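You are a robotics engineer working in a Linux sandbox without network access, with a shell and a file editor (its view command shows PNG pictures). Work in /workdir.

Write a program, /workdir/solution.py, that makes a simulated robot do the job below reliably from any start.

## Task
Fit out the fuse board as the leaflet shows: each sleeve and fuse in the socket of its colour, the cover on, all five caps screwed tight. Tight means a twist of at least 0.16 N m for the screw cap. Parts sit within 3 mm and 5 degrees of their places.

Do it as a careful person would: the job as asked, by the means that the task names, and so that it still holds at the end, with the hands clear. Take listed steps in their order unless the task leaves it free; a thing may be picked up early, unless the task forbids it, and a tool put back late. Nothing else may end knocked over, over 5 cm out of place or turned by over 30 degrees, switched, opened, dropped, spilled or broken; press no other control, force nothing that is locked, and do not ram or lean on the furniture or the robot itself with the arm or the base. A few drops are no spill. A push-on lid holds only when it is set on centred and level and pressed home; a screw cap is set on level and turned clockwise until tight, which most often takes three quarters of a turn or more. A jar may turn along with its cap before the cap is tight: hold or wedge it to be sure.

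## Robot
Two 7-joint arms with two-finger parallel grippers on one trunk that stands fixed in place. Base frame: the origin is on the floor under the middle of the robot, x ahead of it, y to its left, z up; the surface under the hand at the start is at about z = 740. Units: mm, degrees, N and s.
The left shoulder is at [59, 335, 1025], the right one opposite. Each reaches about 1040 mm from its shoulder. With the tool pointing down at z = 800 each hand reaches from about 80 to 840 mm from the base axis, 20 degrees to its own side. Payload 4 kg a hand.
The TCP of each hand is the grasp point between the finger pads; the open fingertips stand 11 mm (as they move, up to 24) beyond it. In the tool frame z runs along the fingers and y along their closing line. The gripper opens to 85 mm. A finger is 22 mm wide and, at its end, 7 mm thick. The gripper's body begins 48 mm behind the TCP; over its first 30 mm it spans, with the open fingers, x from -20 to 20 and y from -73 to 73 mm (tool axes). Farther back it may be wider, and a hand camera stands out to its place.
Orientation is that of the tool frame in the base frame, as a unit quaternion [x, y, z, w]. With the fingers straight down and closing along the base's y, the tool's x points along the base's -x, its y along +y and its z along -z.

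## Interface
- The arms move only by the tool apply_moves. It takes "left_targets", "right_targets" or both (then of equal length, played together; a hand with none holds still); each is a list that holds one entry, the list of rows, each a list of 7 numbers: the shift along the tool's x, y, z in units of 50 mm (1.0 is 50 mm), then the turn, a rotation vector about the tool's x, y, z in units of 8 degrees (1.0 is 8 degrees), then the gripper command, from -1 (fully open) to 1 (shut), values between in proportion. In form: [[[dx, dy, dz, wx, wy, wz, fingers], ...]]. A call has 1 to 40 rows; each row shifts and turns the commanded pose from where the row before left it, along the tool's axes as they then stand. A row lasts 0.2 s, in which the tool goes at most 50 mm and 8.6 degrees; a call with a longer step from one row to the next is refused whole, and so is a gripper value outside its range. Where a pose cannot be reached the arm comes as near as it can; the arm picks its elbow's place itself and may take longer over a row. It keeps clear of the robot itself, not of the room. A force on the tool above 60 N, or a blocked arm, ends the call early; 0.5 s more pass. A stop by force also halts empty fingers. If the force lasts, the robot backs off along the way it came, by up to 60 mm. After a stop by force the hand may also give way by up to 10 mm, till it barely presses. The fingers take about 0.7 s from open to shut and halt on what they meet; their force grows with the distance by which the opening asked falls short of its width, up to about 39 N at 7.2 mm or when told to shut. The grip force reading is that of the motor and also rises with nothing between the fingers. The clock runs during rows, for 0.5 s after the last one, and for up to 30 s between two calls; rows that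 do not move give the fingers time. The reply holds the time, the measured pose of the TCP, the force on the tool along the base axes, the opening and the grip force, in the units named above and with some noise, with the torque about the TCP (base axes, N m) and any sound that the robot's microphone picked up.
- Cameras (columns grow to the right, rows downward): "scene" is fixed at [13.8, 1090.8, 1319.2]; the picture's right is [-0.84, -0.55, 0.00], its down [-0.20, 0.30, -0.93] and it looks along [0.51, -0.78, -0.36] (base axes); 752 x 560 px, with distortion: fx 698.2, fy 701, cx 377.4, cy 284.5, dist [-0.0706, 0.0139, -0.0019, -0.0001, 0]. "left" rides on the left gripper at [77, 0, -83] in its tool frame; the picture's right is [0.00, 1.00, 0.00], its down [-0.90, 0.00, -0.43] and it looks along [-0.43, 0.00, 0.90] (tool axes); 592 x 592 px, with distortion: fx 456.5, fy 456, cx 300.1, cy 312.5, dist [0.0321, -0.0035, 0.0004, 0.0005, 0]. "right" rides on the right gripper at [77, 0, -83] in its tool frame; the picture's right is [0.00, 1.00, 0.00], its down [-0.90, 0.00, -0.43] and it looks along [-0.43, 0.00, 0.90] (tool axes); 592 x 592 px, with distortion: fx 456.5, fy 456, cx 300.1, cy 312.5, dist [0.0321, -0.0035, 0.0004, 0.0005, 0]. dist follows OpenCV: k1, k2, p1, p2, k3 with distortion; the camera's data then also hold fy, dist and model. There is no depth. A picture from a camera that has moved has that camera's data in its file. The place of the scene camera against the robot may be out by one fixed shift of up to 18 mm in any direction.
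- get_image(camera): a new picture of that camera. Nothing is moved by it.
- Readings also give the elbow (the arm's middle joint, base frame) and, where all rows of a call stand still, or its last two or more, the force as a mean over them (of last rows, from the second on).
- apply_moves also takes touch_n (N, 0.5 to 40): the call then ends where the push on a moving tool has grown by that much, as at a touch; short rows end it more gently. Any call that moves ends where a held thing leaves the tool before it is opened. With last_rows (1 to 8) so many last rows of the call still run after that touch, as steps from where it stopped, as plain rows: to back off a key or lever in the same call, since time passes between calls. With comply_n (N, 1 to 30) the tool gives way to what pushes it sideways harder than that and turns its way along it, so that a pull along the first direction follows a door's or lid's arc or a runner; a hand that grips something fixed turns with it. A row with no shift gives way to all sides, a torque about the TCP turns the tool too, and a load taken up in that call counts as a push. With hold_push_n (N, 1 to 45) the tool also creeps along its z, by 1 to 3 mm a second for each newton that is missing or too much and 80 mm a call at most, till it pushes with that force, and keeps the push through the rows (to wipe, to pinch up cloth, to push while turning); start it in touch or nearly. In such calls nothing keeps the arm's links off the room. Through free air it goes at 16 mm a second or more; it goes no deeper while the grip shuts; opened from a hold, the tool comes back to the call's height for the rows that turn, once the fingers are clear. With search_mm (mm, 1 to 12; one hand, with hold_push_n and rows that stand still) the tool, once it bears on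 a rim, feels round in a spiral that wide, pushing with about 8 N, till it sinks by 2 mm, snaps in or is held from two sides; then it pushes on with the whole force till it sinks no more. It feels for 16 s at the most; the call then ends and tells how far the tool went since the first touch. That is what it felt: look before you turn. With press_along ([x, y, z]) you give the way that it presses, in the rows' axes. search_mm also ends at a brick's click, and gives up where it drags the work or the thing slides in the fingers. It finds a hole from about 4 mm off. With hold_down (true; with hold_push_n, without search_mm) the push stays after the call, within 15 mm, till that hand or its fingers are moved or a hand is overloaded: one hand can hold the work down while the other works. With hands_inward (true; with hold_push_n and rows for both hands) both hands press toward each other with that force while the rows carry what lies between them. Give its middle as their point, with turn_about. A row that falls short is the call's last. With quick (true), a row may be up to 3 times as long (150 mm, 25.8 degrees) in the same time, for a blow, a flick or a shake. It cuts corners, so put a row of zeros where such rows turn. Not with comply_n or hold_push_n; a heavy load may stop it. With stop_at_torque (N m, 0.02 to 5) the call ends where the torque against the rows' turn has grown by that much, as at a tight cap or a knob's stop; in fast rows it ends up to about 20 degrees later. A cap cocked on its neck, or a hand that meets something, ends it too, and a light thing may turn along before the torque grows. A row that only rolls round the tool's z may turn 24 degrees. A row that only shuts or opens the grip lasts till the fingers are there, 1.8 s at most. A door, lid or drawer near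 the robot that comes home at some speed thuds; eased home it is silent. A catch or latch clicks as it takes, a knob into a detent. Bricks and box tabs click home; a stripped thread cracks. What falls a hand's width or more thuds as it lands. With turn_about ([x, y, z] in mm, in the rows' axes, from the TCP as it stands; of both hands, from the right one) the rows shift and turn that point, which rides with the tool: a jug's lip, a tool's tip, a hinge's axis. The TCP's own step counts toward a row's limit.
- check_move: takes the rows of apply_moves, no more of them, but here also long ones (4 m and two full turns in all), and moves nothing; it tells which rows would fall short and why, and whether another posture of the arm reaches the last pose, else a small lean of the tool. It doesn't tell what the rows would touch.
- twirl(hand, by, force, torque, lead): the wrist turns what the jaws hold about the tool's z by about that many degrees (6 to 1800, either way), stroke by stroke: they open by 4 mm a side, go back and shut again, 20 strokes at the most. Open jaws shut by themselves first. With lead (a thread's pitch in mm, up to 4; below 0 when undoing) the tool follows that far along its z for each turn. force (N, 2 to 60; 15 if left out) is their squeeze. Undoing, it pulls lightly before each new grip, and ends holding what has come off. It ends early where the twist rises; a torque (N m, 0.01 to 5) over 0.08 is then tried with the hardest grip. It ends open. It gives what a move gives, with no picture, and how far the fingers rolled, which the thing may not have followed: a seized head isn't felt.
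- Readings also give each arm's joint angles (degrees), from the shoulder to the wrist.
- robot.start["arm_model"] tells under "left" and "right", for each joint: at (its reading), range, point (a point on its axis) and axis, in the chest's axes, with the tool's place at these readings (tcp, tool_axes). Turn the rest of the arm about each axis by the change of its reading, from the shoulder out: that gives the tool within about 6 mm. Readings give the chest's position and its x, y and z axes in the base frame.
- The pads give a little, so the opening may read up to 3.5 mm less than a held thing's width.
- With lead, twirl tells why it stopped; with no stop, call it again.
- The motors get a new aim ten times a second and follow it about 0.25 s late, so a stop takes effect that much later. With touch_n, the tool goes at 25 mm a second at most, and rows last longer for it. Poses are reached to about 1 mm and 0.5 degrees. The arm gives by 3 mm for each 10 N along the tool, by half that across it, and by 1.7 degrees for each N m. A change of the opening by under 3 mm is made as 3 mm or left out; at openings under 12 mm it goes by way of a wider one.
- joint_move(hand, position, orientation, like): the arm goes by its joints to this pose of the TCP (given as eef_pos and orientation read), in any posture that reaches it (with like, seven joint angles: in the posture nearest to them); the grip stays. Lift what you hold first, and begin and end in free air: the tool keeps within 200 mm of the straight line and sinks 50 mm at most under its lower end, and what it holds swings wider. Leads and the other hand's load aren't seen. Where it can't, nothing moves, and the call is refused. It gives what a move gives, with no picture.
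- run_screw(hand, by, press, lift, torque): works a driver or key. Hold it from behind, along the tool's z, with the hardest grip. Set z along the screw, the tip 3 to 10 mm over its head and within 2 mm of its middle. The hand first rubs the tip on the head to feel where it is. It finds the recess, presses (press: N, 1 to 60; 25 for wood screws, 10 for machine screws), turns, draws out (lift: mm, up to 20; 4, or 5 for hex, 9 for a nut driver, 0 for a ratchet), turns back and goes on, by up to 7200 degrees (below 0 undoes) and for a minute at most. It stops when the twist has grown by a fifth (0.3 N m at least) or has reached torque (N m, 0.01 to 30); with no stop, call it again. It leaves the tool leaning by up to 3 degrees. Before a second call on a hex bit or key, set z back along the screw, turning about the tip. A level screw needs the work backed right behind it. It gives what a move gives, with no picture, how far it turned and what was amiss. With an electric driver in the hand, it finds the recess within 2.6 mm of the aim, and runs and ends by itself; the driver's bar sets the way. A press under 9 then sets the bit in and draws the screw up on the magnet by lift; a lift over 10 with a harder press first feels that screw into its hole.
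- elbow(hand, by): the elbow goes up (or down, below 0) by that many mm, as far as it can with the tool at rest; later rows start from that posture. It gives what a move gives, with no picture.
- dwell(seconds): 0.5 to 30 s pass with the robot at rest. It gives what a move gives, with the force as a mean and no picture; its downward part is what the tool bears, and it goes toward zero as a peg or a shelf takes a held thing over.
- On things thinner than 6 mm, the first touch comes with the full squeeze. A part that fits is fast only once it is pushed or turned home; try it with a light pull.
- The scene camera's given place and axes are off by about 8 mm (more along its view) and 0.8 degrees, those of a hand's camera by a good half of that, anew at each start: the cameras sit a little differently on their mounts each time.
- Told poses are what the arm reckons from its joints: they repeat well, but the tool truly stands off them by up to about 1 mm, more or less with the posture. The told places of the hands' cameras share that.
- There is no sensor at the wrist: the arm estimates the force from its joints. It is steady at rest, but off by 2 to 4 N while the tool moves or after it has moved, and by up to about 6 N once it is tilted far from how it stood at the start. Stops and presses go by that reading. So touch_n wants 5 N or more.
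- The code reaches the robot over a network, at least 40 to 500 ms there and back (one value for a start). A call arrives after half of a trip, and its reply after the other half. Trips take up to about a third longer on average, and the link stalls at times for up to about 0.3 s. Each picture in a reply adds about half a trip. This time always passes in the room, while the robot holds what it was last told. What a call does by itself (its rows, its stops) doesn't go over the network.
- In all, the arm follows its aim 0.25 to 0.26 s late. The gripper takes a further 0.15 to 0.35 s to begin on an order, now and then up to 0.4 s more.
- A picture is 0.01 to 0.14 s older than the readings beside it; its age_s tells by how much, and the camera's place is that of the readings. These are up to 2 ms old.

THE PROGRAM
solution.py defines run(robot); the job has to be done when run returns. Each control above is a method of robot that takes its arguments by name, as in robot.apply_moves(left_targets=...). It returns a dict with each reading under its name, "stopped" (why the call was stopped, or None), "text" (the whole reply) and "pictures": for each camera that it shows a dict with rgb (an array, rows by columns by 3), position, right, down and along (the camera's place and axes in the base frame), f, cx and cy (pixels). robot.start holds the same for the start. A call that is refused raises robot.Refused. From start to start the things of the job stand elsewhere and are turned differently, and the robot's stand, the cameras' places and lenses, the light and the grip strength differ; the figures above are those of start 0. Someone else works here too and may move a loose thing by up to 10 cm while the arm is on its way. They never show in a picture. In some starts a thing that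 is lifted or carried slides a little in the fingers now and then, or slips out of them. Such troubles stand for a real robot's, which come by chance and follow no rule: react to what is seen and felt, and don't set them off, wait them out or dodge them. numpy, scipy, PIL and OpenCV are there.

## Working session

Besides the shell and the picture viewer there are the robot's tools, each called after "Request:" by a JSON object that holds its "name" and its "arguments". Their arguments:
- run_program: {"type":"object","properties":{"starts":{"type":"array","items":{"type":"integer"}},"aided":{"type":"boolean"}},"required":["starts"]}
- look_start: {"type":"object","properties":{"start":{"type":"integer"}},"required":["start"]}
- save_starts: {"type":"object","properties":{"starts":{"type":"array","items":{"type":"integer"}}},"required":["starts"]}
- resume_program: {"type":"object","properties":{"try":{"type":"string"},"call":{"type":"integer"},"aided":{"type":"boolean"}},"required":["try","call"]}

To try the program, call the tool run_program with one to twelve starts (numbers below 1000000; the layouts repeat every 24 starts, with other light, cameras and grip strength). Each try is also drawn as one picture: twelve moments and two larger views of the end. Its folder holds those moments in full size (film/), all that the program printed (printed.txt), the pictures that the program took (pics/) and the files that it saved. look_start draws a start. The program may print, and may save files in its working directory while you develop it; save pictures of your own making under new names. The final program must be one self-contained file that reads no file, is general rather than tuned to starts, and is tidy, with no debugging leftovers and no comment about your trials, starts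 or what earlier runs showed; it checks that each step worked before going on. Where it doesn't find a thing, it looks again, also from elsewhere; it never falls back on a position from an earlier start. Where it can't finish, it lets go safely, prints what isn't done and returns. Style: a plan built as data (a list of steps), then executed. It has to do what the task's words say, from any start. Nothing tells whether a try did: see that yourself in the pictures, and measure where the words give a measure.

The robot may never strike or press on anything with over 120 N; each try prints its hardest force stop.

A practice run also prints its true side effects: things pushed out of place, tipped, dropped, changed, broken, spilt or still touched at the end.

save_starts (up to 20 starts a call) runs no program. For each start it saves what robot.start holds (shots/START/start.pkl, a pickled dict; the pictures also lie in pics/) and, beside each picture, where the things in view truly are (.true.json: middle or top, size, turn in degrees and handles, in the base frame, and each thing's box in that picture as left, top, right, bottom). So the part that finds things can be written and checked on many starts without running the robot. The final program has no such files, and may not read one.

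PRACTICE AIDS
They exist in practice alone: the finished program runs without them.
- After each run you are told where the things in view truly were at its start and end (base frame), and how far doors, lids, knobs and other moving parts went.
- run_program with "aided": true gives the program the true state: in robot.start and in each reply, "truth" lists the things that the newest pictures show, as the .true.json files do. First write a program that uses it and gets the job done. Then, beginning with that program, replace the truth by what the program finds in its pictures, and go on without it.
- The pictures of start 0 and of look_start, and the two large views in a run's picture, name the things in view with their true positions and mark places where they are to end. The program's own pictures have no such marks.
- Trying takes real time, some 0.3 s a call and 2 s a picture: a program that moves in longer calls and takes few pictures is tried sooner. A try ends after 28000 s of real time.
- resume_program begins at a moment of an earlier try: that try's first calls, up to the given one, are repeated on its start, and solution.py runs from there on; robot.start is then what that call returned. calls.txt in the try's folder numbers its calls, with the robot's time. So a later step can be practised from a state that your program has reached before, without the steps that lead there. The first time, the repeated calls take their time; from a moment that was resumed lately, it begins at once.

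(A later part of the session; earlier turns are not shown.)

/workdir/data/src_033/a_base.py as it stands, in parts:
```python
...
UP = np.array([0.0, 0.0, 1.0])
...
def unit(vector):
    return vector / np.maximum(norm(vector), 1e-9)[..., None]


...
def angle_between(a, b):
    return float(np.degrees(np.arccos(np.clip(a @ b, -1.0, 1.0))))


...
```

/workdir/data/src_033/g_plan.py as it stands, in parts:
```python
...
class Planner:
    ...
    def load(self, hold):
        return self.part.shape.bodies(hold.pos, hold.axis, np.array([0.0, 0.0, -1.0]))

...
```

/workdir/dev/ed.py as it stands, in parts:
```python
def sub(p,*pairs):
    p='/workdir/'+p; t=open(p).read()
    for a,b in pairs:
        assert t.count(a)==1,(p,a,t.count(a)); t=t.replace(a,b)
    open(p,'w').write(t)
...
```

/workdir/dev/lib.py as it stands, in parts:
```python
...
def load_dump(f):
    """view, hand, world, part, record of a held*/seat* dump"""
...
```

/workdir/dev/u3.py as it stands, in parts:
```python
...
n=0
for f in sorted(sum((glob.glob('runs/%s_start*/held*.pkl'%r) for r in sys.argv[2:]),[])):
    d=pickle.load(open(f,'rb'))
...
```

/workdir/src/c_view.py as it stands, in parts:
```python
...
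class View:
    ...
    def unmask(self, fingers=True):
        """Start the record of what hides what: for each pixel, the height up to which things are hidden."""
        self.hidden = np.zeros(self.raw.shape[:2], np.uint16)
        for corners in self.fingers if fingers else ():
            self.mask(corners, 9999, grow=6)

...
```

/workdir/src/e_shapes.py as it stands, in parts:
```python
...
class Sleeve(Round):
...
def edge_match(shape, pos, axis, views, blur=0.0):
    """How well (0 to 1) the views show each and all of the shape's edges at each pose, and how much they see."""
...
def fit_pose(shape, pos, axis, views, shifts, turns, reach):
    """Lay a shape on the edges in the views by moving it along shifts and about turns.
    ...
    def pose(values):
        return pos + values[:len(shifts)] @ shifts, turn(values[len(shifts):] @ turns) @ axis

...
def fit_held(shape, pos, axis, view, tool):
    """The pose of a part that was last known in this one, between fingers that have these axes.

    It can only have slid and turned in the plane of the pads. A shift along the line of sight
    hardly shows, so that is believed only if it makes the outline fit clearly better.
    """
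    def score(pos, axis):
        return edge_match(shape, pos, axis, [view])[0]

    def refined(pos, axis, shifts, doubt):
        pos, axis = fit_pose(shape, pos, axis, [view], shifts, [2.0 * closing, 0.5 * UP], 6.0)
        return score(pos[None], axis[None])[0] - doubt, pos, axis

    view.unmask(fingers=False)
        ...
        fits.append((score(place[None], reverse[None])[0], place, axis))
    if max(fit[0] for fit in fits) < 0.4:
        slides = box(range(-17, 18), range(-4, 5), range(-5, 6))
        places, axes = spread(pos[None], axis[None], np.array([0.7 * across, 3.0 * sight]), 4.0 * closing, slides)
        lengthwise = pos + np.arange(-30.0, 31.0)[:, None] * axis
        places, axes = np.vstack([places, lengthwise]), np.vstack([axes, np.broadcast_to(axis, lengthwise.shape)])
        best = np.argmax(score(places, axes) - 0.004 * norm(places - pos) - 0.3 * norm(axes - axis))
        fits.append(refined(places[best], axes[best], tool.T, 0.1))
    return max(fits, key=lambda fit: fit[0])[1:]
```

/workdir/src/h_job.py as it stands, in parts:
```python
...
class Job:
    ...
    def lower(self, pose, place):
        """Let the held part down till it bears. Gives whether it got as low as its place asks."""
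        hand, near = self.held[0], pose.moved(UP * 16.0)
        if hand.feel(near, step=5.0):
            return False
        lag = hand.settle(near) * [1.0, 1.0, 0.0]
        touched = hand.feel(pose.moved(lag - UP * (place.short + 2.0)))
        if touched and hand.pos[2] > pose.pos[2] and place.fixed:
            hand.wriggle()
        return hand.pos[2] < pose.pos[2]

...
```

```bash
cd /workdir && awk '$1>=355 && $1<=402' runs/039_start123/log.txt | cut -c1-200; echo; awk '$1>=100 && $1<=150' runs/039_start125/log.txt | cut -c1-200; echo;  awk '$1>=130 && $1<=175' runs/039_start126/log.txt | cut -c1-200; ls runs/039_start123 | tr '\n' ' ' | cut -c1-1500; cat dev/v5.py
```

```text
 359   864   found  cap [ 447.9 -165.5  757. ] [-0.6  0.8  0. ] 
 359   864 survey; lost: []
 367   889 take  cap r [ 446.9 -165.   757. ] yaw 128 tilt -35 open 47 w 34.3 hold [-7.  -0.  16.9] lag [ 0.2 -0.5  0.2] 
 369   895   held SLID d [ 0.9  0.  -3. ] ang 0.6  was 
 371   897   held  d [0. 0. 0.] ang 0.0 same was 
 375   904   lower ok yaw 0 tilt 56 at [589.3  39.7 818. ] off [ 0.   0.9 -2.2]  
 379   913   height None  
 379   913 >>> Trying again: the cap does not sit in its place.
 379   913 let_go
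 384   928   height 3.0  
 389  1003   twirl ['fingers rolled: 900.0', 'strokes: 6'] [598.0, 39.6, 820.7]
 395  1021   height 1.0  
 400  1044   twirl ['fingers rolled: 2.0', 'strokes: 2', 'stopped: the twist at the wrist rose to the torque asked for'] [598.1, 39.7, 818.2]

 102   270 take grey sleeve r [418.2 -26.4 749.5] yaw 0 tilt 0 open 34 w 20.8 hold [-0.6 -0.  27.6] lag [-0.5  0.5  0.1] 
 104   274   held SLID d [ 2.1  0.  -2.2] ang 1.8  was 
 106   276   held  d [0. 0. 0.] ang 0.0 same was 
 111   301   SEARCH ["right joints allow a turn about the tool's z of: [190.0, -230.0]", 'the right tool went since the first touch: [-0.4, 1.1, -0.1]']
 111   301   lower FAILED yaw 0 tilt -1 at [596.8 -80.3 799.5] off [0.4 1.2 0.6]  
 112   302   OFF right 6 [-1.9  0.9 -3.7] [0.2 0.4 0.5] q [ 28.1  50.3   7.4  68.9  -7.4  62.8 -19.5]
 114   304   held  d [0. 0. 0.] ang 0.0 same was 
 119   328   SEARCH ["right joints allow a turn about the tool's z of: [190.0, -230.0]", 'the right tool went since the first touch: [1.7, -2.3, 0.1]']
 119   328   lower FAILED yaw 0 tilt -1 at [596.8 -80.3 799.5] off [ 1.8 -1.7  0.7]  
 120   331   OFF right 14 [-0.4 -8.5 -6.3] [-1.1  0.5 -0.2] q [ 43.7  41.2   7.3  89.4  -6.5  52.1 -34.2]
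 122   333   held SLID d [ 0.3 -0.   0.2] ang 5.0  was 
 124   335   held  d [0. 0. 0.] ang 0.0 same was 
 128   343   lower ok yaw 0 tilt -6 at [451.1   0.  777.1] off [-0.1 -0.4 -0. ] touch STAGE [0. 0. 1.]
 137   361 take grey sleeve r [448.8  -0.3 749.5] yaw 0 tilt 0 open 34 w 20.8 hold [-0.3  0.  27.5] lag [-0.2 -0.2  0.2] 
 139   364   held  d [0. 0. 0.] ang 0.0 same was 
 143   372   lower ok yaw 0 tilt 0 at [597.9 -80.3 801.6] off [ 0.5 -0.4 -1.6] touch 
 147   380   height -1.0  

 134   381 take blue sleeve l [600.1 300.8 749.5] yaw 0 tilt 0 open 34 w 21.6 hold [-0.1 -0.  27. ] lag [-0.2  0.   0.7] 
 136   387   held  d [0. 0. 0.] ang 0.0 same was 
 140   396   lower FAILED yaw 0 tilt -0 at [598.9 -39.9 801.1] off [ 0.3 -0.1  0. ] touch 
 142   398   held  d [0. 0. 0.] ang 0.0 same was 
 146   406   lower FAILED yaw 0 tilt -0 at [598.9 -39.9 801.1] off [-0.5  0.1  0. ] touch 
 148   410   held  d [0. 0. 0.] ang 0.0 same was 
 152   419   lower ok yaw 0 tilt -0 at [450.2   0.  778.5] off [-0.3 -0.4 -2.1]  STAGE [0. 0. 1.]
 163   450 take blue sleeve r [448.9  -0.1 749.5] yaw 0 tilt 0 open 34 w 21.2 hold [-0.2  0.  27.3] lag [-0.2 -0.5  0.4] 
 165   454   held  d [0. 0. 0.] ang 0.0 same was 
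 169   463   lower ok yaw 0 tilt -0 at [598.9 -39.9 801.4] off [ 0.1 -0.3 -1.1] touch 
 173   471   height 0.0  
calls.txt film film.png held0053.pkl held0068.pkl held0087.pkl held0105.pkl held0121.pkl held0138.pkl held0157.pkl held0174.pkl held0230.pkl held0249.pkl held0267.pkl held0285.pkl held0302.pkl held0320.pkl held0369.pkl held0371.pkl held0414.pkl held0440.pkl held0457.pkl held0485.pkl held0502.pkl held0531.pkl hover0046.pkl hover0061.pkl hover0080.pkl hover0098.pkl hover0114.pkl hover0131.pkl hover0149.pkl hover0167.pkl hover0184.pkl hover0223.pkl hover0242.pkl hover0260.pkl hover0278.pkl hover0295.pkl hover0313.pkl hover0331.pkl hover0362.pkl hover0407.pkl hover0433.pkl hover0450.pkl hover0478.pkl hover0495.pkl hover0524.pkl log.txt pics printed.txt seat0076.pkl seat0095.pkl seat0129.pkl seat0146.pkl seat0182.pkl seat0194.pkl seat0238.pkl seat0257.pkl seat0275.pkl seat0293.pkl seat0310.pkl seat0328.pkl seat0379.pkl seat0384.pkl seat0395.pkl seat0404.pkl seat0422.pkl seat0431.pkl seat0465.pkl seat0476.pkl seat0510.pkl seat0522.pkl seat0539.pkl seat0548.pkl solution.py state0043.pkl state0046.pkl state0059.pkl state0061.pkl state0076.pkl state0080.pkl state0095.pkl state0098.pkl state0111.pkl state0114.pkl state0129.pkl state0131.pkl state0146.pkl state0149.pkl state0163.pkl state0167.pkl state0182.pkl state0184.pkl state0221.pkl state0223.pkl state0238.pkl state0242.pkl state0257.pkl state0260.pkl state0275.pkl state0278.pkl state0293.pkl state0295.pkl state0310.pkl state0313.pkl state0328.pkl state0359.pkl state0362.pkl state0404.pkl state0407.pkl state0431.pkl state0433.pkl s
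exec(open('/workdir/dev/lib.py').read())
ims=[]
for f in sys.argv[1:]:
    v,h,W,part,d=load_dump(f)
    pos,axis=(d['pos']+d['rot']@d['hold'][0],d['rot']@d['hold'][1]) if 'hold' in d else d['place']
    v.unmask(False); p,a=fit_held(part.shape,pos,axis,v,d['rot']) if 'hold' in d else fit_pose(part.shape,pos,axis,[v],3*LEVEL,3*UP,7.)
    im=cv2.resize(v.raw,None,fx=2,fy=2,interpolation=cv2.INTER_CUBIC); draw_shape(im,v,part.shape,pos,axis,(255,255,255),2); draw_shape(im,v,part.shape,p,a,(255,0,255),2)
    u=v.project(pos)*2; k=int(v.scale(pos)*2*3.4*part.shape.reach)
    ims.append(cv2.resize(cv2.getRectSubPix(im,(k,k),tuple(map(float,u))),(320,320),interpolation=cv2.INTER_AREA))
    print(f,'%.2f %.2f'%tuple(edge_match(part.shape,x[None],y[None],[v])[0][0] for x,y in((pos,axis),(p,a))),p-pos,'%.1f'%angle_between(a,axis))
sheet(ims,4)
```

```bash
cd /workdir && export OMP_NUM_THREADS=1 OPENBLAS_NUM_THREADS=1 && python dev/v5.py runs/039_start123/held0369.pkl runs/039_start123/seat0379.pkl runs/039_start123/seat0384.pkl runs/039_start123/seat0395.pkl runs/039_start125/held0104.pkl runs/039_start125/held0122.pkl runs/039_start126/held0136.pkl runs/039_start126/held0148.pkl
```

```text
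runs/039_start123/held0369.pkl 0.46 0.70 [-1.95  0.68  2.42] 0.6
runs/039_start123/seat0379.pkl 0.31 0.56 [2.55 1.71 0.  ] 0.0
runs/039_start123/seat0384.pkl 0.27 0.65 [2.22 2.28 0.  ] 0.0
runs/039_start123/seat0395.pkl 0.51 0.59 [ 0.3  -0.85  0.  ] 0.0
runs/039_start125/held0104.pkl 0.46 0.59 [ 2.08 -0.05  2.24] 1.8
runs/039_start125/held0122.pkl 0.61 0.66 [ 0.26  0.15 -0.2 ] 5.0
runs/039_start126/held0136.pkl 0.56 0.58 [-0.22 -0.13  0.17] 0.1
runs/039_start126/held0148.pkl 0.60 0.66 [-0.33 -0.05  0.26] 0.3
```

View /workdir/view/m.jpg

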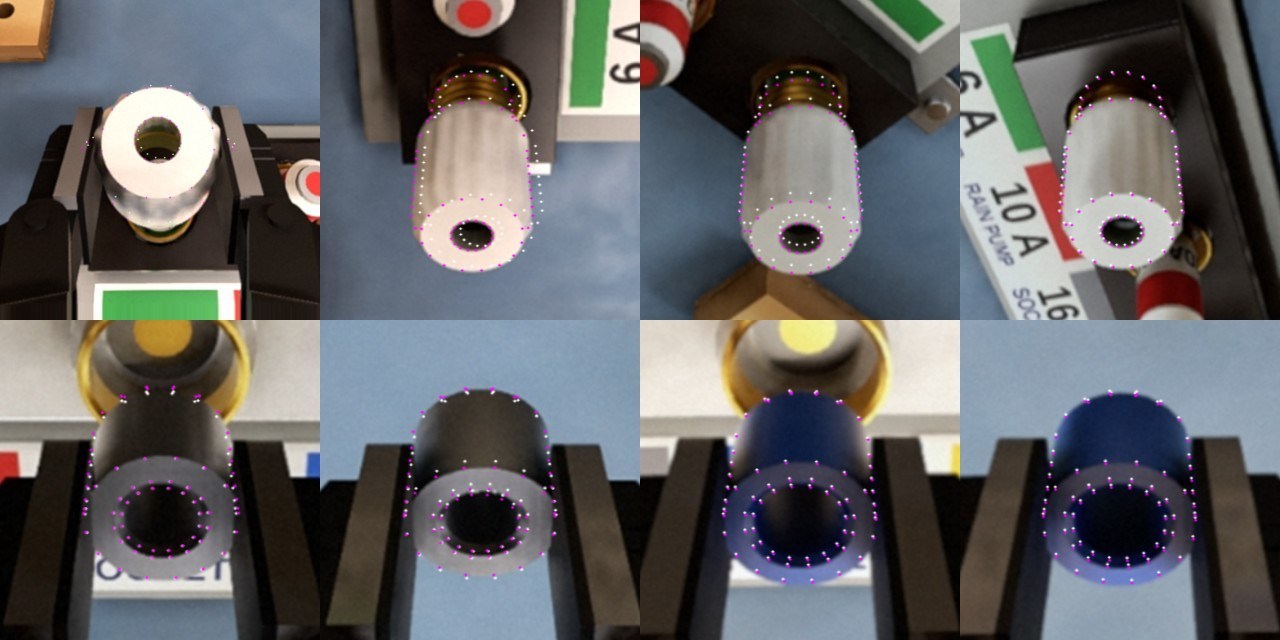

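```bash
cd /workdir && export OMP_NUM_THREADS=1 OPENBLAS_NUM_THREADS=1 && cat dev/lib.py | head -60; cat > dev/w1.py <<'E'
exec(open('/workdir/dev/lib.py').read())
import glob
for r in sys.argv[1:]:
    rows=[]
    for f in sorted(glob.glob(r+'/held*.pkl')):
        v,h,W,part,d=load_dump(f); shape=part.shape; tool=d['rot']
        pos,axis=d['pos']+tool@d['hold'][0],tool@d['hold'][1]
        v.unmask(False); closing,sight=tool[:,1],unit(pos-v.eye); across=np.cross(sight,closing)
        sc=lambda p,a:edge_match(shape,p[None],a[None],[v])[0][0]
        p1,a1=fit_pose(shape,pos,axis,[v],[across,closing],[2*closing,.5*UP],6.)
        p2,a2=fit_pose(shape,pos,axis,[v],tool.T,[2*closing,.5*UP],6.)
        rows.append((f[-8:-4],d['side'][0],d['kind'],sc(pos,axis),sc(p1,a1),sc(p2,a2),(p1-pos)@across,(p2-pos)@across,(p2-pos)@sight,(p2-pos)@closing,angle_between(a2,axis),*((p2-pos)@tool)))
    pickle.dump(rows,open('/workdir/data/w1_%s.pkl'%r.split('/')[-1],'wb'))
E
ls -d runs/037_* runs/039_* runs/038_* | xargs -P 4 -n 1 python dev/w1.py; python - <<'E'
import pickle,glob,numpy as np
for f in sorted(glob.glob('/workdir/data/w1_*.pkl')):
    R=pickle.load(open(f,'rb')); s=f[-16:-4]
    for side in 'lr':
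        s+=' | '+side
        for kind in ('sleeve','fuse','cap'):
            x=[r[8] for r in R if r[1]==side and r[2]==kind]
            s+=' %s %4.1f(%d)'%(kind[0],np.median(x),len(x)) if x else ' '+' '*9
    print(s)
for f in sorted(glob.glob('/workdir/data/w1_*.pkl')):
    for r in pickle.load(open(f,'rb')):
        if r[5]-r[4]>.07 and abs(r[8])>1.5: print(f[-16:-4],*r[:3],' '.join('%.2f'%x for x in r[3:6]),'|',' '.join('%.1f'%x for x in r[6:]))
E
```

```text
import glob,pickle,time,sys,types,os
for f in sorted(glob.glob('/workdir/src/*.py')): exec(compile(open(f).read(),f,'exec'))
np.set_printoptions(precision=2,suppress=True,linewidth=200)
def A(*v): return np.array(v,float)
class FakeRobot:
    def __init__(s,start): s.start=dict({'pictures':{x:{'position':start[x+'_eef_pos']+Rotation.from_quat(start[x+'_orientation']).apply([77,0,-83])} for x in ('left','right')}},**start)
def mkview(r,hands):
    h=hands[r['side']=='right']; h.pos,h.rot,h.width=r['pos']+h.bias,r['rot'],r['width']; v=View(r['pic'],h); v.truth=r.get('truth'); return v
def dataset(d):
    st=pickle.load(open(d+'/start.pkl','rb')); hands=[Hand(FakeRobot(st),s) for s in ('left','right')]
    recs=pickle.load(open(d+'/survey.pkl','rb'))
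    return hands,[mkview(r,hands) for r in recs]
def dots(im,v,P,col=(255,0,255),s=1):
    for u in v.project(np.reshape(P,(-1,3))): 
        if np.abs(u).max()<5000: cv2.circle(im,(int((u[0]+.5)*s*16-8),int((u[1]+.5)*s*16-8)),16,col,-1,cv2.LINE_AA,4)
def sheet(ims,cols,name='view/m.jpg'):
    ims=list(ims)
    while len(ims)%cols: ims.append(ims[0]*0)
    cv2.imwrite(name,np.vstack([np.hstack(ims[i:i+cols]) for i in range(0,len(ims),cols)])[...,::-1],[1,90])
def world_of(s):
    """calibrated hands, views, board, truth for layout s (cached calibration)"""
    hands,views=dataset(f'data/{s}'); c=f'data/cal{s}.pkl'
    if os.path.exists(c):
        b,e=pickle.load(open(c,'rb')); b=Board(*b)
        for h,x in zip(hands,e): h.mount,h.bias,h.gains=x; h.take(h.reply)
        for v in views: v.develop()
    else:
        b=calibrate(hands,views,find_board(views[:12])); pickle.dump(((b.x,b.y,b.yaw),[(h.mount,h.bias,h.gains) for h in hands]),open(c,'wb'))
    tr={}
    for v in views:
        for t in v.truth or []: tr[(t['name'],tuple(t['centre']))]=t
    return hands,views,b,list(tr.values())
def found_world(s):
    """World of layout s from a cached detection (no views kept)"""
    c=f'data/world{s}.pkl'; st=pickle.load(open(f'data/{s}/start.pkl','rb'))
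    if not os.path.exists(c):
        hands,views,b,tr=world_of(s); W=World(b,views[:12]); W.observe(views[:12])
        pickle.dump(((b.x,b.y,b.yaw),W.top,[(t.pos,t.axis) for t in W.things]),open(c,'wb'))
    b,top,P=pickle.load(open(c,'rb'))
    class V:
        def plan_view(s,g,t): return np.ones(g.shape[:2])
    W=World(Board(*b),[V()]); W.top=top
    for t,(p,a) in zip(W.things,P): t.pos,t.axis=p,a
    hands=[Hand(FakeRobot(st),x) for x in ('left','right')]
    for h in hands:
        q=np.array(ELBOW_UP,float); q[0]=0
        for k in range(200):
            pos,rot,J=h.arm.forward(q); g=np.append((h.arm.home.pos-pos)/1000,np.radians(turn_vector(h.arm.home.rot@rot.T))); q=q+0.2*np.degrees(np.linalg.pinv(J)@g)+0.05*(np.eye(7)-np.linalg.pinv(J)@J)@(np.array(ELBOW_UP)-q)*[0,0,1,0,1,0,0]
        h.joints=h.home_joints=q; h.pos,h.rot=h.aim=h.arm.home.pos,h.arm.home.rot
    return W,hands
NAMES={'green':'six','red':'ten','grey':'sixteen','blue':'twenty','yellow':'twenty-five'}
def load_dump(f):
    """view, hand, world, part, record of a held*/seat* dump"""
    d=pickle.load(open(f,'rb')); h=types.SimpleNamespace(**{k:d[k] for k in 'mount bias gains pos rot width side'.split()})
    v=View.__new__(View); v.hand=h; v.raw=cv2.imdecode(d['png'],1)
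    for a in 'told_pos told_rot focal centre lens fingers size'.split(): setattr(v,a,d[a])
    v.told_pos=v.told_pos+d.get('gap',0); v.develop()
    class V:
        def plan_view(s,g,t): return np.ones(g.shape[:2])
    W=World(Board(*d['board']),[V()])
037_start111 | l s -0.8(4) f -0.7(5) c -0.7(1) | r s  0.0(1)           c -1.2(6)
037_start112 | l s -1.2(5) f -0.4(5)           | r                     c -1.4(5)
037_start113 | l s -0.7(4) f -0.7(5) c -0.7(1) | r s -0.9(1)           c -1.5(6)
037_start114 | l s -0.5(6) f  0.5(5) c  0.0(1) | r s -1.0(3)           c -0.6(4)
037_start115 | l s -1.6(5) f -0.1(5)           | r                     c -1.4(5)
037_start116 | l s  1.5(2) f -0.5(5) c -0.3(1) | r s -1.3(4) f -0.4(1) c -1.5(5)
037_start117 | l s -1.1(3) f -0.7(5) c -2.0(1) | r s -1.6(2)           c -1.7(6)
038_start118 | l s -1.0(7) f  0.2(5)           | r                              
038_start119 | l s -0.7(5) f  0.6(5)           | r s -2.3(1) f  0.5(1)          
038_start120 | l s -0.5(5) f  0.1(4)           | r s -1.0(2) f -0.8(2)          
038_start121 | l s -1.0(5) f -0.5(6)           | r           f -0.5(1)          
038_start122 | l s -0.8(4) f  1.7(7)           | r s -1.7(3) f -0.9(1)          
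039_start123 | l s -1.7(4) f -0.1(3) c -1.7(2) | r s -0.7(4) f  0.2(2) c -0.6(6)
039_start124 | l s -0.1(5) f  1.1(5) c -1.1(2) | r                     c -0.9(3)
039_start125 | l s -1.9(2) f -0.3(3) c  0.2(2) | r s -0.1(9) f  0.2(2) c -1.9(3)
039_start126 | l s -1.0(9) f -0.2(5) c -1.5(2) | r s -0.5(1)           c -2.0(4)
039_start127 | l s -0.4(7) f -0.3(5) c -1.1(3) | r                     c -1.3(3)
039_start128 | l s -1.4(5) f -1.1(5) c -1.7(1) | r s -0.4(1)           c -1.7(5)
039_start129 | l s -0.9(6) f -0.2(5) c -1.4(1) | r                     c -1.2(6)
037_start112 0298 r cap 0.60 0.67 0.74 | 0.5 0.7 -2.9 0.6 2.2 1.3 0.6 -2.7
037_start113 0383 r cap 0.58 0.59 0.70 | 0.5 0.3 -2.2 0.9 0.2 1.2 0.9 -1.8
037_start114 0351 r cap 0.65 0.59 0.68 | -0.4 0.2 -1.7 -0.1 0.3 0.9 -0.1 -1.4
037_start116 0225 l fuse 0.41 0.48 0.64 | 0.2 -0.1 6.8 0.4 1.9 -4.1 0.4 5.5
037_start116 0387 r cap 0.50 0.47 0.69 | -2.3 1.2 -2.5 0.4 1.2 0.7 0.4 -2.6
037_start117 0357 r cap 0.63 0.53 0.71 | -0.4 0.2 -1.7 -0.3 0.4 0.9 -0.3 -1.4
039_start123 0369 r cap 0.46 0.60 0.70 | -0.2 1.3 -2.8 -0.7 0.6 0.9 -0.7 -3.0
039_start125 0104 r sleeve 0.46 0.48 0.59 | 0.0 -0.4 -3.0 0.0 1.8 2.1 0.0 -2.2
039_start125 0362 r cap 0.64 0.61 0.68 | 0.6 0.3 -2.4 -0.1 0.9 1.3 -0.1 -2.0
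039_start126 0104 l sleeve 0.51 0.48 0.56 | 0.1 -0.5 -2.4 0.1 3.6 1.9 0.1 -1.5
039_start126 0363 l cap 0.65 0.58 0.78 | 0.3 -0.4 -2.9 -0.1 0.7 2.1 -0.1 -2.1
039_start128 0451 r cap 0.56 0.56 0.64 | 0.4 0.1 -2.1 0.2 0.2 1.4 0.2 -1.6
```

```bash
cd /workdir && export OMP_NUM_THREADS=1 OPENBLAS_NUM_THREADS=1 && cp -r src data/src_039 && python - <<'E'
exec(open('/workdir/dev/ed.py').read())
sub('/workdir/src/e_shapes.py',
('''    hardly shows, so that is believed only if it makes the outline fit clearly better.
''','''    hardly shows, so that is believed only if it makes the outline fit clearly better, and a
    slight one toward the camera is not believed at all.
'''),
('''    return max(fits, key=lambda fit: fit[0])[1:]
''','''    _, place, axis = max(fits, key=lambda fit: fit[0])
    nearer = (pos - place) @ sight
    return place + sight * nearer * (0.0 < nearer < 4.0), axis
'''))
sub('/workdir/src/h_job.py',('return hand.pos[2] < pose.pos[2]','return hand.pos[2] <= pose.pos[2]'))
E
python dev/v5.py runs/039_start123/held0369.pkl runs/039_start125/held0104.pkl runs/039_start126/held0363.pkl runs/037_start116/held0387.pkl runs/037_start113/held0383.pkl runs/037_start116/held0225.pkl runs/038_start119/held0425.pkl runs/038_start122/held0476.pkl; python dev/build.py exp/log.py
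```

```text
runs/039_start123/held0369.pkl 0.46 0.70 [-1.95  0.68  2.42] 0.6
runs/039_start125/held0104.pkl 0.46 0.59 [ 2.08 -0.05  2.24] 1.8
runs/039_start126/held0363.pkl 0.65 0.78 [1.43 2.58 0.26] 0.7
runs/037_start116/held0387.pkl 0.50 0.69 [-0.08 -1.77  2.12] 1.2
runs/037_start113/held0383.pkl 0.58 0.70 [-1.11 -0.88  1.89] 0.2
runs/037_start116/held0225.pkl 0.41 0.64 [-1.35 -0.42 -6.7 ] 1.9
runs/038_start119/held0425.pkl 0.29 0.65 [ 4.74  0.49 -1.88] 1.6
runs/038_start122/held0476.pkl 0.32 0.45 [ 1.71 -0.38 -5.21] 0.4
built 1861 linesTraceback (most recent call last):
  File "<stdin>", line 2, in <module>
  File "<string>", line 2, in sub
FileNotFoundError: [Errno 2] No such file or directory: '/workdir//workdir/src/e_shapes.py'
```

Request:
{"name": "run_program", "arguments": {"starts": [130,131,132,133,134,135,136]}}

```text
start 130: the program ran to its end; ended at 1828 s after 574 calls; force stops 0; side effects: none; picture: runs/040_start130/film.png
truly, at the start (base frame, mm): fuse cover middle [764.0, -61.0, 752.0], turned -84.0 degrees; green gauge sleeve middle [472.0, 101.0, 749.0], turned 162.0 degrees; six amp fuse middle [902.0, 403.0, 765.0], turned -120.0 degrees; red gauge sleeve middle [663.0, 234.0, 749.0], turned -40.0 degrees; ten amp fuse middle [623.0, 143.0, 765.0], turned -77.0 degrees; grey gauge sleeve middle [436.0, -12.0, 749.0], turned -73.0 degrees; sixteen amp fuse middle [847.0, 223.0, 765.0], turned 112.0 degrees; blue gauge sleeve middle [410.0, 117.0, 749.0], turned -77.0 degrees; twenty amp fuse middle [662.0, 277.0, 765.0], turned -1.0 degrees; yellow gauge sleeve middle [605.0, 235.0, 749.0], turned -84.0 degrees; twenty-five amp fuse middle [522.0, 135.0, 765.0], turned -56.0 degrees; screw cap middle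 [537.0, -48.0, 757.0], turned -17.0 degrees; screw cap middle [501.0, -184.0, 757.0], turned -1.0 degrees; screw cap middle [686.0, -386.0, 757.0], turned 12.0 degrees; screw cap middle [751.0, -445.0, 757.0], turned -132.0 degrees; screw cap middle [525.0, -456.0, 757.0], turned -140.0 degrees
truly, at the end (base frame, mm): fuse cover middle [648.0, -79.0, 762.0], turned -90.0 degrees; six amp fuse middle [648.0, 40.0, 786.0], turned -121.0 degrees; ten amp fuse middle [648.0, -20.0, 786.0], turned -77.0 degrees; sixteen amp fuse middle [648.0, -80.0, 786.0], turned 112.0 degrees; blue gauge sleeve middle [648.0, -140.0, 766.0], turned -71.0 degrees; yellow gauge sleeve middle [649.0, -200.0, 766.0], turned -81.0 degrees; twenty-five amp fuse middle [649.0, -200.0, 786.0], turned -56.0 degrees; screw cap middle [648.0, 40.0, 792.0], turned 0.0 degrees; screw cap middle [648.0, -20.0, 792.0], turned 0.0 degrees; screw cap middle [648.0, -80.0, 792.0], turned -1.0 degrees; screw cap middle [648.0, -140.0, 792.0], turned 27.0 degrees; screw cap middle [648.0, -200.0, 792.0], turned 60.0 degrees
The fuse board is fitted out.

start 131: the program ran to its end; ended at 1436 s after 408 calls; force stops 0; side effects: none; picture: runs/040_start131/film.png
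truly, at the start (base frame, mm): fuse cover middle [708.0, -51.0, 752.0], turned -93.0 degrees; green gauge sleeve middle [634.0, 261.0, 749.0], turned -26.0 degrees; six amp fuse middle [747.0, 162.0, 765.0], turned -42.0 degrees; red gauge sleeve middle [798.0, 417.0, 749.0], turned -4.0 degrees; ten amp fuse middle [432.0, 168.0, 765.0], turned 171.0 degrees; grey gauge sleeve middle [641.0, 214.0, 749.0], turned 30.0 degrees; sixteen amp fuse middle [566.0, 254.0, 765.0], turned -135.0 degrees; blue gauge sleeve middle [784.0, 248.0, 749.0], turned 114.0 degrees; twenty amp fuse middle [686.0, 173.0, 765.0], turned -161.0 degrees; yellow gauge sleeve middle [591.0, 383.0, 749.0], turned 62.0 degrees; twenty-five amp fuse middle [857.0, 294.0, 765.0], turned -56.0 degrees; screw cap middle [800.0, -291.0, 757.0], turned 147.0 degrees; screw cap middle [616.0, -432.0, 757.0], turned -79.0 degrees; screw cap middle [516.0, -269.0, 757.0], turned 46.0 degrees; screw cap middle [481.0, -154.0, 757.0], turned 167.0 degrees; screw cap middle [647.0, -346.0, 757.0], turned 67.0 degrees
truly, at the end (base frame, mm): fuse cover middle [598.0, 20.0, 762.0], turned -90.0 degrees; six amp fuse middle [597.0, 140.0, 786.0], turned -41.0 degrees; ten amp fuse middle [599.0, 80.0, 786.0], turned 171.0 degrees; sixteen amp fuse middle [597.0, 20.0, 786.0], turned -135.0 degrees; blue gauge sleeve middle [597.0, -40.0, 766.0], turned 106.0 degrees; twenty amp fuse middle [598.0, -40.0, 786.0], turned -161.0 degrees; yellow gauge sleeve middle [598.0, -99.0, 766.0], turned 67.0 degrees; twenty-five amp fuse middle [598.0, -100.0, 786.0], turned -56.0 degrees; screw cap middle [598.0, 20.0, 792.0], turned -45.0 degrees; screw cap middle [598.0, -100.0, 792.0], turned 76.0 degrees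; screw cap middle [598.0, 80.0, 792.0], turned 1.0 degrees; screw cap middle [598.0, 140.0, 792.0], turned 30.0 degrees; screw cap middle [598.0, -40.0, 792.0], turned 104.0 degrees; fuse holder middle [710.0, 335.0, 751.0], turned -90.0 degrees
The fuse board is fitted out.

start 132: the program ran to its end; ended at 1367 s after 429 calls; force stops 0; side effects: none; picture: runs/040_start132/film.png
truly, at the start (base frame, mm): fuse cover middle [699.0, -67.0, 752.0], turned -87.0 degrees; green gauge sleeve middle [431.0, 80.0, 749.0], turned 82.0 degrees; six amp fuse middle [811.0, 199.0, 765.0], turned 126.0 degrees; red gauge sleeve middle [497.0, 383.0, 749.0], turned -101.0 degrees; ten amp fuse middle [584.0, 179.0, 765.0], turned -48.0 degrees; grey gauge sleeve middle [637.0, 265.0, 749.0], turned -150.0 degrees; sixteen amp fuse middle [780.0, -15.0, 765.0], turned 166.0 degrees; blue gauge sleeve middle [816.0, 279.0, 749.0], turned -65.0 degrees; twenty amp fuse middle [769.0, 89.0, 765.0], turned 21.0 degrees; yellow gauge sleeve middle [621.0, 328.0, 749.0], turned -97.0 degrees; twenty-five amp fuse middle [452.0, 298.0, 765.0], turned -116.0 degrees; screw cap middle [426.0, -98.0, 757.0], turned -85.0 degrees; screw cap middle [695.0, -427.0, 757.0], turned 36.0 degrees; screw cap middle [537.0, -412.0, 757.0], turned -51.0 degrees; screw cap middle [704.0, -325.0, 757.0], turned 62.0 degrees; screw cap middle [607.0, -288.0, 757.0], turned -27.0 degrees
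truly, at the end (base frame, mm): fuse cover middle [599.0, -79.0, 762.0], turned -90.0 degrees; six amp fuse middle [599.0, 40.0, 786.0], turned 126.0 degrees; red gauge sleeve middle [598.0, -20.0, 766.0], turned -107.0 degrees; ten amp fuse middle [599.0, -20.0, 786.0], turned -48.0 degrees; grey gauge sleeve middle [598.0, -80.0, 766.0], turned -145.0 degrees; sixteen amp fuse middle [598.0, -80.0, 786.0], turned 166.0 degrees; screw cap middle [598.0, 40.0, 792.0], turned 0.0 degrees; screw cap middle [598.0, -200.0, 792.0], turned 76.0 degrees; screw cap middle [598.0, -140.0, 792.0], turned -159.0 degrees; screw cap middle [598.0, -80.0, 792.0], turned -58.0 degrees; screw cap middle [598.0, -20.0, 792.0], turned -62.0 degrees
The fuse board is fitted out.

start 133: the program ran to its end; ended at 1559 s after 445 calls; force stops 0; side effects: none; picture: runs/040_start133/film.png
truly, at the start (base frame, mm): fuse cover middle [760.0, -30.0, 752.0], turned -89.0 degrees; green gauge sleeve middle [843.0, 353.0, 749.0], turned -146.0 degrees; six amp fuse middle [486.0, 347.0, 765.0], turned -102.0 degrees; red gauge sleeve middle [898.0, 365.0, 749.0], turned 111.0 degrees; ten amp fuse middle [439.0, 130.0, 765.0], turned 91.0 degrees; grey gauge sleeve middle [533.0, 1.0, 749.0], turned 115.0 degrees; sixteen amp fuse middle [701.0, -116.0, 765.0], turned 93.0 degrees; blue gauge sleeve middle [568.0, 276.0, 749.0], turned 28.0 degrees; twenty amp fuse middle [633.0, 456.0, 765.0], turned -118.0 degrees; yellow gauge sleeve middle [444.0, 26.0, 749.0], turned -166.0 degrees; twenty-five amp fuse middle [627.0, 210.0, 765.0], turned 43.0 degrees; screw cap middle [726.0, -322.0, 757.0], turned 156.0 degrees; screw cap middle [596.0, -328.0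, 757.0], turned -33.0 degrees; screw cap middle [493.0, -80.0, 757.0], turned 45.0 degrees; screw cap middle [772.0, -410.0, 757.0], turned 107.0 degrees; screw cap middle [760.0, -248.0, 757.0], turned 176.0 degrees
truly, at the end (base frame, mm): fuse cover middle [648.0, -31.0, 762.0], turned -90.0 degrees; six amp fuse middle [648.0, 90.0, 786.0], turned -162.0 degrees; ten amp fuse middle [648.0, 30.0, 786.0], turned 91.0 degrees; grey gauge sleeve middle [647.0, -30.0, 766.0], turned 110.0 degrees; sixteen amp fuse middle [647.0, -30.0, 786.0], turned 93.0 degrees; blue gauge sleeve middle [649.0, -90.0, 766.0], turned 34.0 degrees; twenty amp fuse middle [648.0, -90.0, 786.0], turned -118.0 degrees; screw cap middle [648.0, -30.0, 792.0], turned 1.0 degrees; screw cap middle [648.0, -90.0, 792.0], turned -2.0 degrees; screw cap middle [648.0, 90.0, 792.0], turned -111.0 degrees; screw cap middle [648.0, -150.0, 792.0], turned 92.0 degrees; screw cap middle [648.0, 30.0, 792.0], turned 2.0 degrees
The fuse board is fitted out.

start 134: the program ran to its end; ended at 1376 s after 459 calls; force stops 0; side effects: none; picture: runs/040_start134/film.png
truly, at the start (base frame, mm): fuse cover middle [766.0, 63.0, 752.0], turned 90.0 degrees; green gauge sleeve middle [860.0, 351.0, 749.0], turned -17.0 degrees; six amp fuse middle [507.0, 280.0, 765.0], turned 83.0 degrees; red gauge sleeve middle [633.0, 490.0, 749.0], turned -82.0 degrees; ten amp fuse middle [634.0, 406.0, 765.0], turned 118.0 degrees; grey gauge sleeve middle [552.0, 431.0, 749.0], turned 135.0 degrees; sixteen amp fuse middle [699.0, 80.0, 765.0], turned 76.0 degrees; blue gauge sleeve middle [710.0, 226.0, 749.0], turned -85.0 degrees; twenty amp fuse middle [678.0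, 171.0, 765.0], turned -102.0 degrees; yellow gauge sleeve middle [413.0, 378.0, 749.0], turned 19.0 degrees; twenty-five amp fuse middle [823.0, 525.0, 765.0], turned -39.0 degrees; screw cap middle [722.0, -132.0, 757.0], turned -76.0 degrees; screw cap middle [737.0, -226.0, 757.0], turned 151.0 degrees; screw cap middle [501.0, -251.0, 757.0], turned 105.0 degrees; screw cap middle [800.0, -312.0, 757.0], turned 48.0 degrees; screw cap middle [645.0, -271.0, 757.0], turned 121.0 degrees
truly, at the end (base frame, mm): fuse cover middle [599.0, 69.0, 762.0], turned 90.0 degrees; ten amp fuse middle [598.0, 131.0, 786.0], turned 118.0 degrees; sixteen amp fuse middle [598.0, 70.0, 786.0], turned 76.0 degrees; twenty amp fuse middle [598.0, 10.0, 786.0], turned -102.0 degrees; yellow gauge sleeve middle [598.0, -50.0, 766.0], turned 20.0 degrees; screw cap middle [598.0, 190.0, 792.0], turned 14.0 degrees; screw cap middle [598.0, 130.0, 792.0], turned 2.0 degrees; screw cap middle [598.0, 70.0, 792.0], turned -120.0 degrees; screw cap middle [598.0, -50.0, 792.0], turned -13.0 degrees; screw cap middle [598.0, 10.0, 792.0], turned -45.0 degrees; fuse holder middle [710.0, 385.0, 751.0], turned -90.0 degrees
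The fuse board is fitted out.

start 135: the program ran to its end; ended at 1359 s after 440 calls; force stops 0; side effects: none; picture: runs/040_start135/film.png
truly, at the start (base frame, mm): fuse cover middle [693.0, 140.0, 752.0], turned -90.0 degrees; green gauge sleeve middle [445.0, 457.0, 749.0], turned -137.0 degrees; six amp fuse middle [588.0, 304.0, 770.0], turned -163.0 degrees; red gauge sleeve middle [487.0, 153.0, 749.0], turned -67.0 degrees; ten amp fuse middle [807.0, 305.0, 765.0], turned 27.0 degrees; grey gauge sleeve middle [340.0, 316.0, 749.0], turned 137.0 degrees; sixteen amp fuse middle [506.0, 311.0, 765.0], turned -52.0 degrees; blue gauge sleeve middle [613.0, 592.0, 749.0], turned -43.0 degrees; twenty amp fuse middle [607.0, 405.0, 765.0], turned -75.0 degrees; yellow gauge sleeve middle [446.0, 186.0, 749.0], turned 97.0 degrees; twenty-five amp fuse middle [774.0, 374.0, 765.0], turned -105.0 degrees; screw cap middle [492.0, -244.0, 757.0], turned 5.0 degrees; screw cap middle [684.0, -333.0, 757.0], turned 24.0 degrees; screw cap middle [737.0, -70.0, 757.0], turned 34.0 degrees; screw cap middle [460.0, -26.0, 757.0], turned 20.0 degrees; screw cap middle [762.0, -184.0, 757.0], turned -74.0 degrees
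truly, at the end (base frame, mm): fuse cover middle [598.0, 120.0, 762.0], turned -90.0 degrees; six amp fuse middle [598.0, 240.0, 786.0], turned -163.0 degrees; ten amp fuse middle [598.0, 180.0, 786.0], turned 27.0 degrees; sixteen amp fuse middle [598.0, 120.0, 786.0], turned -52.0 degrees; twenty amp fuse middle [597.0, 60.0, 786.0], turned -75.0 degrees; yellow gauge sleeve middle [598.0, 0.0, 766.0], turned 99.0 degrees; twenty-five amp fuse middle [599.0, 0.0, 786.0], turned -105.0 degrees; screw cap middle [598.0, 60.0, 792.0], turned -1.0 degrees; screw cap middle [598.0, 0.0, 792.0], turned 75.0 degrees; screw cap middle [598.0, 180.0, 792.0], turned -13.0 degrees; screw cap middle [598.0, 240.0, 792.0], turned -90.0 degrees; screw cap middle [598.0, 120.0, 792.0], turned 118.0 degrees; fuse holder middle [710.0, 435.0, 751.0], turned -90.0 degrees
Trying again: the right arm did not get there: stopped in row 21 (right hand): the held thing left the tool; the commanded pose is now the measured one.
The fuse board is fitted out.

start 136: the program ran to its end; ended at 1394 s after 412 calls; force stops 0; side effects: none; picture: runs/040_start136/film.png
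truly, at the start (base frame, mm): fuse cover middle [744.0, 86.0, 752.0], turned -82.0 degrees; green gauge sleeve middle [583.0, 458.0, 749.0], turned -87.0 degrees; six amp fuse middle [596.0, 345.0, 765.0], turned 148.0 degrees; red gauge sleeve middle [469.0, 122.0, 749.0], turned -81.0 degrees; ten amp fuse middle [780.0, 329.0, 765.0], turned 87.0 degrees; grey gauge sleeve middle [637.0, 359.0, 749.0], turned -6.0 degrees; sixteen amp fuse middle [842.0, 574.0, 765.0], turned 151.0 degrees; blue gauge sleeve middle [464.0, 419.0, 749.0], turned 87.0 degrees; twenty amp fuse middle [733.0, 273.0, 765.0], turned -153.0 degrees; yellow gauge sleeve middle [652.0, 503.0, 749.0], turned 22.0 degrees; twenty-five amp fuse middle [460.0, 282.0, 765.0], turned -7.0 degrees; screw cap middle [657.0, -189.0, 757.0], turned -38.0 degrees; screw cap middle [501.0, -179.0, 757.0], turned -140.0 degrees; screw cap middle [476.0, -65.0, 757.0], turned -43.0 degrees; screw cap middle [574.0, -91.0, 757.0], turned -127.0 degrees; screw cap middle [709.0, -277.0, 757.0], turned 159.0 degrees
truly, at the end (base frame, mm): fuse cover middle [598.0, 121.0, 762.0], turned -90.0 degrees; ten amp fuse middle [598.0, 179.0, 786.0], turned 87.0 degrees; sixteen amp fuse middle [598.0, 120.0, 786.0], turned 151.0 degrees; twenty amp fuse middle [598.0, 60.0, 786.0], turned -153.0 degrees; twenty-five amp fuse middle [598.0, 0.0, 786.0], turned -6.0 degrees; screw cap middle [598.0, 60.0, 792.0], turned 0.0 degrees; screw cap middle [598.0, 120.0, 792.0], turned -1.0 degrees; screw cap middle [598.0, 240.0, 792.0], turned 1.0 degrees; screw cap middle [598.0, 180.0, 792.0], turned 50.0 degrees; screw cap middle [598.0, 0.0, 792.0], turned -30.0 degrees; fuse holder middle [710.0, 435.0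, 751.0], turned -90.0 degrees
The fuse board is fitted out.
```

```bash
cd /workdir && export OMP_NUM_THREADS=1 OPENBLAS_NUM_THREADS=1; python - <<'E'
exec(open('/workdir/dev/ed.py').read())
sub('src/e_shapes.py',
('''    hardly shows, so that is believed only if it makes the outline fit clearly better.
''','''    hardly shows, so that is believed only if it makes the outline fit clearly better, and a
    slight one toward the camera is not believed at all.
'''),
('''    return max(fits, key=lambda fit: fit[0])[1:]
''','''    _, place, axis = max(fits, key=lambda fit: fit[0])
    nearer = (pos - place) @ sight
    return place + sight * nearer * (0.0 < nearer < 4.0), axis
'''))
sub('src/h_job.py',('return hand.pos[2] < pose.pos[2]','return hand.pos[2] <= pose.pos[2]'))
E
python dev/v5.py runs/039_start123/held0369.pkl runs/039_start125/held0104.pkl runs/039_start126/held0363.pkl runs/037_start116/held0387.pkl runs/037_start113/held0383.pkl runs/037_start116/held0225.pkl runs/038_start119/held0425.pkl runs/038_start122/held0476.pkl; python dev/an.py 040 170 30 | grep -v JOINTS
```

```text
runs/039_start123/held0369.pkl 0.46 0.67 [-1.28  0.67 -0.32] 0.6
runs/039_start125/held0104.pkl 0.46 0.51 [ 0.3  -0.05 -0.22] 1.8
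runs/039_start126/held0363.pkl 0.65 0.67 [-0.09  0.15 -0.36] 0.7
runs/037_start116/held0387.pkl 0.50 0.61 [ 0.05 -1.18 -0.29] 1.2
runs/037_start113/held0383.pkl 0.58 0.67 [-0.29 -0.78 -0.15] 0.2
runs/037_start116/held0225.pkl 0.41 0.64 [-1.35 -0.42 -6.7 ] 1.9
runs/038_start119/held0425.pkl 0.29 0.65 [ 4.74  0.49 -1.88] 1.6
runs/038_start122/held0476.pkl 0.32 0.45 [ 1.71 -0.38 -5.21] 0.4
== 040_start130 takes 18 stages 2 surveys 5 rolls 890! 11 900! 2 900! 1 900! 1 893 |  574  1828 cpu 90 real 803 mem 337 DONE
   ( 213   541 take grey fuse l [848.  222.3 765. ] yaw 345 tilt 37 open 34 w 20.9 hold [-6.5 -0.  23.3] lag [ 0.2)
 225   574   LOST  rack [760.5 235.3 751. ]
 256   637   found  rack [760.2 233.9 751. ] [-0.  1.  0.] 
 260   656   LOST  rack [760.2 233.9 751. ]
 285   705   found  rack [760.6 235.3 751. ] [0. 1. 0.] 
 288   718   LOST  rack [760.6 235.3 751. ]
 314   772   found  rack [760.7 235.3 751. ] [0. 1. 0.] 
   ( 432  1228 take  cap r [ 685.6 -386.4  757. ] yaw 57 tilt -12 open 47 w 34.1 hold [-7.5 -0.  14.3] lag [-0.4  )
   ( 469  1399 take  cap r [ 750.8 -445.1  757. ] yaw 3 tilt 25 open 63 w 50.4 hold [ 0.3  0.  10.2] lag [ 0.4 -0.)
 480  1431   LOST  cap [470.   0. 757.]
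 506  1486   found  cap [470.1 -15.3 757. ] [1. 0. 0.] 
== 040_start131 takes 18 stages 2 surveys 1 rolls 872 872 860 871 872 |  408  1436 cpu 74 real 669 mem 291 DONE
   (  68   198 take red sleeve l [798.1 417.5 749.5] yaw 0 tilt 25 open 34 w 21.2 hold [-3.3  0.  27.3] lag [ 0.  )
  70   206   held SLID d [-0.  0. -0.] ang 5.2  was 
   ( 276   719 take  cap l [ 481.7 -153.8  757. ] yaw -148 tilt -35 open 47 w 34.5 hold [-6.3 -0.  16.5] lag [-0. )
   ( 303   865 take  cap r [ 515.8 -269.1  757. ] yaw 91 tilt -35 open 47 w 34.5 hold [-6.7 -0.  16.7] lag [-0.8 -)
 305   871   held SLID d [ 1.7  0.  -3. ] ang 1.2  was 
== 040_start132 takes 18 stages 2 surveys 1 rolls 860 862 871 910! 1 910! 1 |  429  1367 cpu 74 real 622 mem 291 DONE
   ( 333   920 take  cap r [ 703.8 -325.8  757. ] yaw 287 tilt 50 open 47 w 34.4 hold [ 5.1 -0.  18.1] lag [0.3 0.)
 354  1041   MOVED  cap [ 537.2 -412.9  757. ] [ 583.6 -474.5  757. ]
== 040_start133 takes 19 stages 3 surveys 1 rolls 860 890! 2 890! 2 860 860 |  445  1559 cpu 80 real 689 mem 283 DONE
   (  51   161 take green sleeve l [843.2 353.2 749.5] yaw 0 tilt 25 open 34 w 21.3 hold [-3.  -0.  27.1] lag [ 0.)
  53   169   held SLID d [-0.7  0.  -0.5] ang 4.9  was 
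   (  85   248 take red sleeve l [898.5 365.8 749.5] yaw 0 tilt 37 open 34 w 21.3 hold [-4.  -0.  25.9] lag [0.3 0)
   ( 399  1309 take  cap r [ 596.6 -328.3  757. ] yaw 12 tilt -12 open 47 w 33.9 hold [-8.1 -0.  13.6] lag [-0.3  )
== 040_start134 takes 19 stages 3 surveys 2 rolls 878 872 872 860 862 |  459  1376 cpu 72 real 650 mem 331 DONE
   ( 386  1142 take  cap r [ 800.7 -312.1  757. ] yaw 363 tilt 25 open 63 w 50.4 hold [ 0.3 -0.   9.4] lag [0.  0.)
 398  1171   LOST  cap [430.   0. 757.]
 427  1223   found  cap [429.4  12.4 757. ] [1. 0. 0.] 
   ( 436  1251 take  cap l [430.   12.7 757. ] yaw 1 tilt -12 open 47 w 33.3 hold [-8.  -0.  13.3] lag [0.  0.4 0.)
== 040_start135 takes 18 stages 1 surveys 2 rolls 881 910! 1 872 882 870 |  440  1359 cpu 70 real 648 mem 327 DONE
   ( 136   318 take  cover l [693.3 139.4 752. ] yaw 270 tilt 12 open 67 w 54.0 hold [ 0.6  0.  16.6] lag [-0.  -0)
 146   334   height -3.0  
   ( 321   858 take  cap r [ 761.3 -183.9  757. ] yaw -29 tilt 25 open 47 w 34.6 hold [-7.4  0.   9.1] lag [-0.1 -)
 322   862   STOP apply_moves stopped in row 21 (right hand): the held thing left the tool; the commanded pose is now the measured one
 322   862 >>> Trying again: the right arm did not get there: stopped in row 21 (right hand): the held thing left the tool; the commanded pose is now the measured one.
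 328   877   height None  
 355   927   found  cap [471.5  50.  757. ] [-1.  -0.2  0. ] 
== 040_start136 takes 16 stages 0 surveys 1 rolls 881 910! 2 892 910! 17 900! 11 |  412  1394 cpu 58 real 621 mem 285 DONE
heights {'sleeve': '-1.5..1.5', 'cover': '-2.5..0.0', 'fuse': '-1.5..1.5', 'cap': '-0.5..1.5', 'capT': '0.0..1.5'}
lower off {'sleeve': '[-0.5 -0.6 -2.3]..[ 0.7  0.6 -0.9]', 'cover': '[-0.1 -0.8 -2.6]..[ 0.5  0.9 -1.9]', 'fuse': '[-0.5 -0.7 -3.9]..[ 1.9  1.3 -2.6]', 'cap': '[-0.8 -0.5 -4.3]..[ 0.5  0.7 -1.6]'}
```

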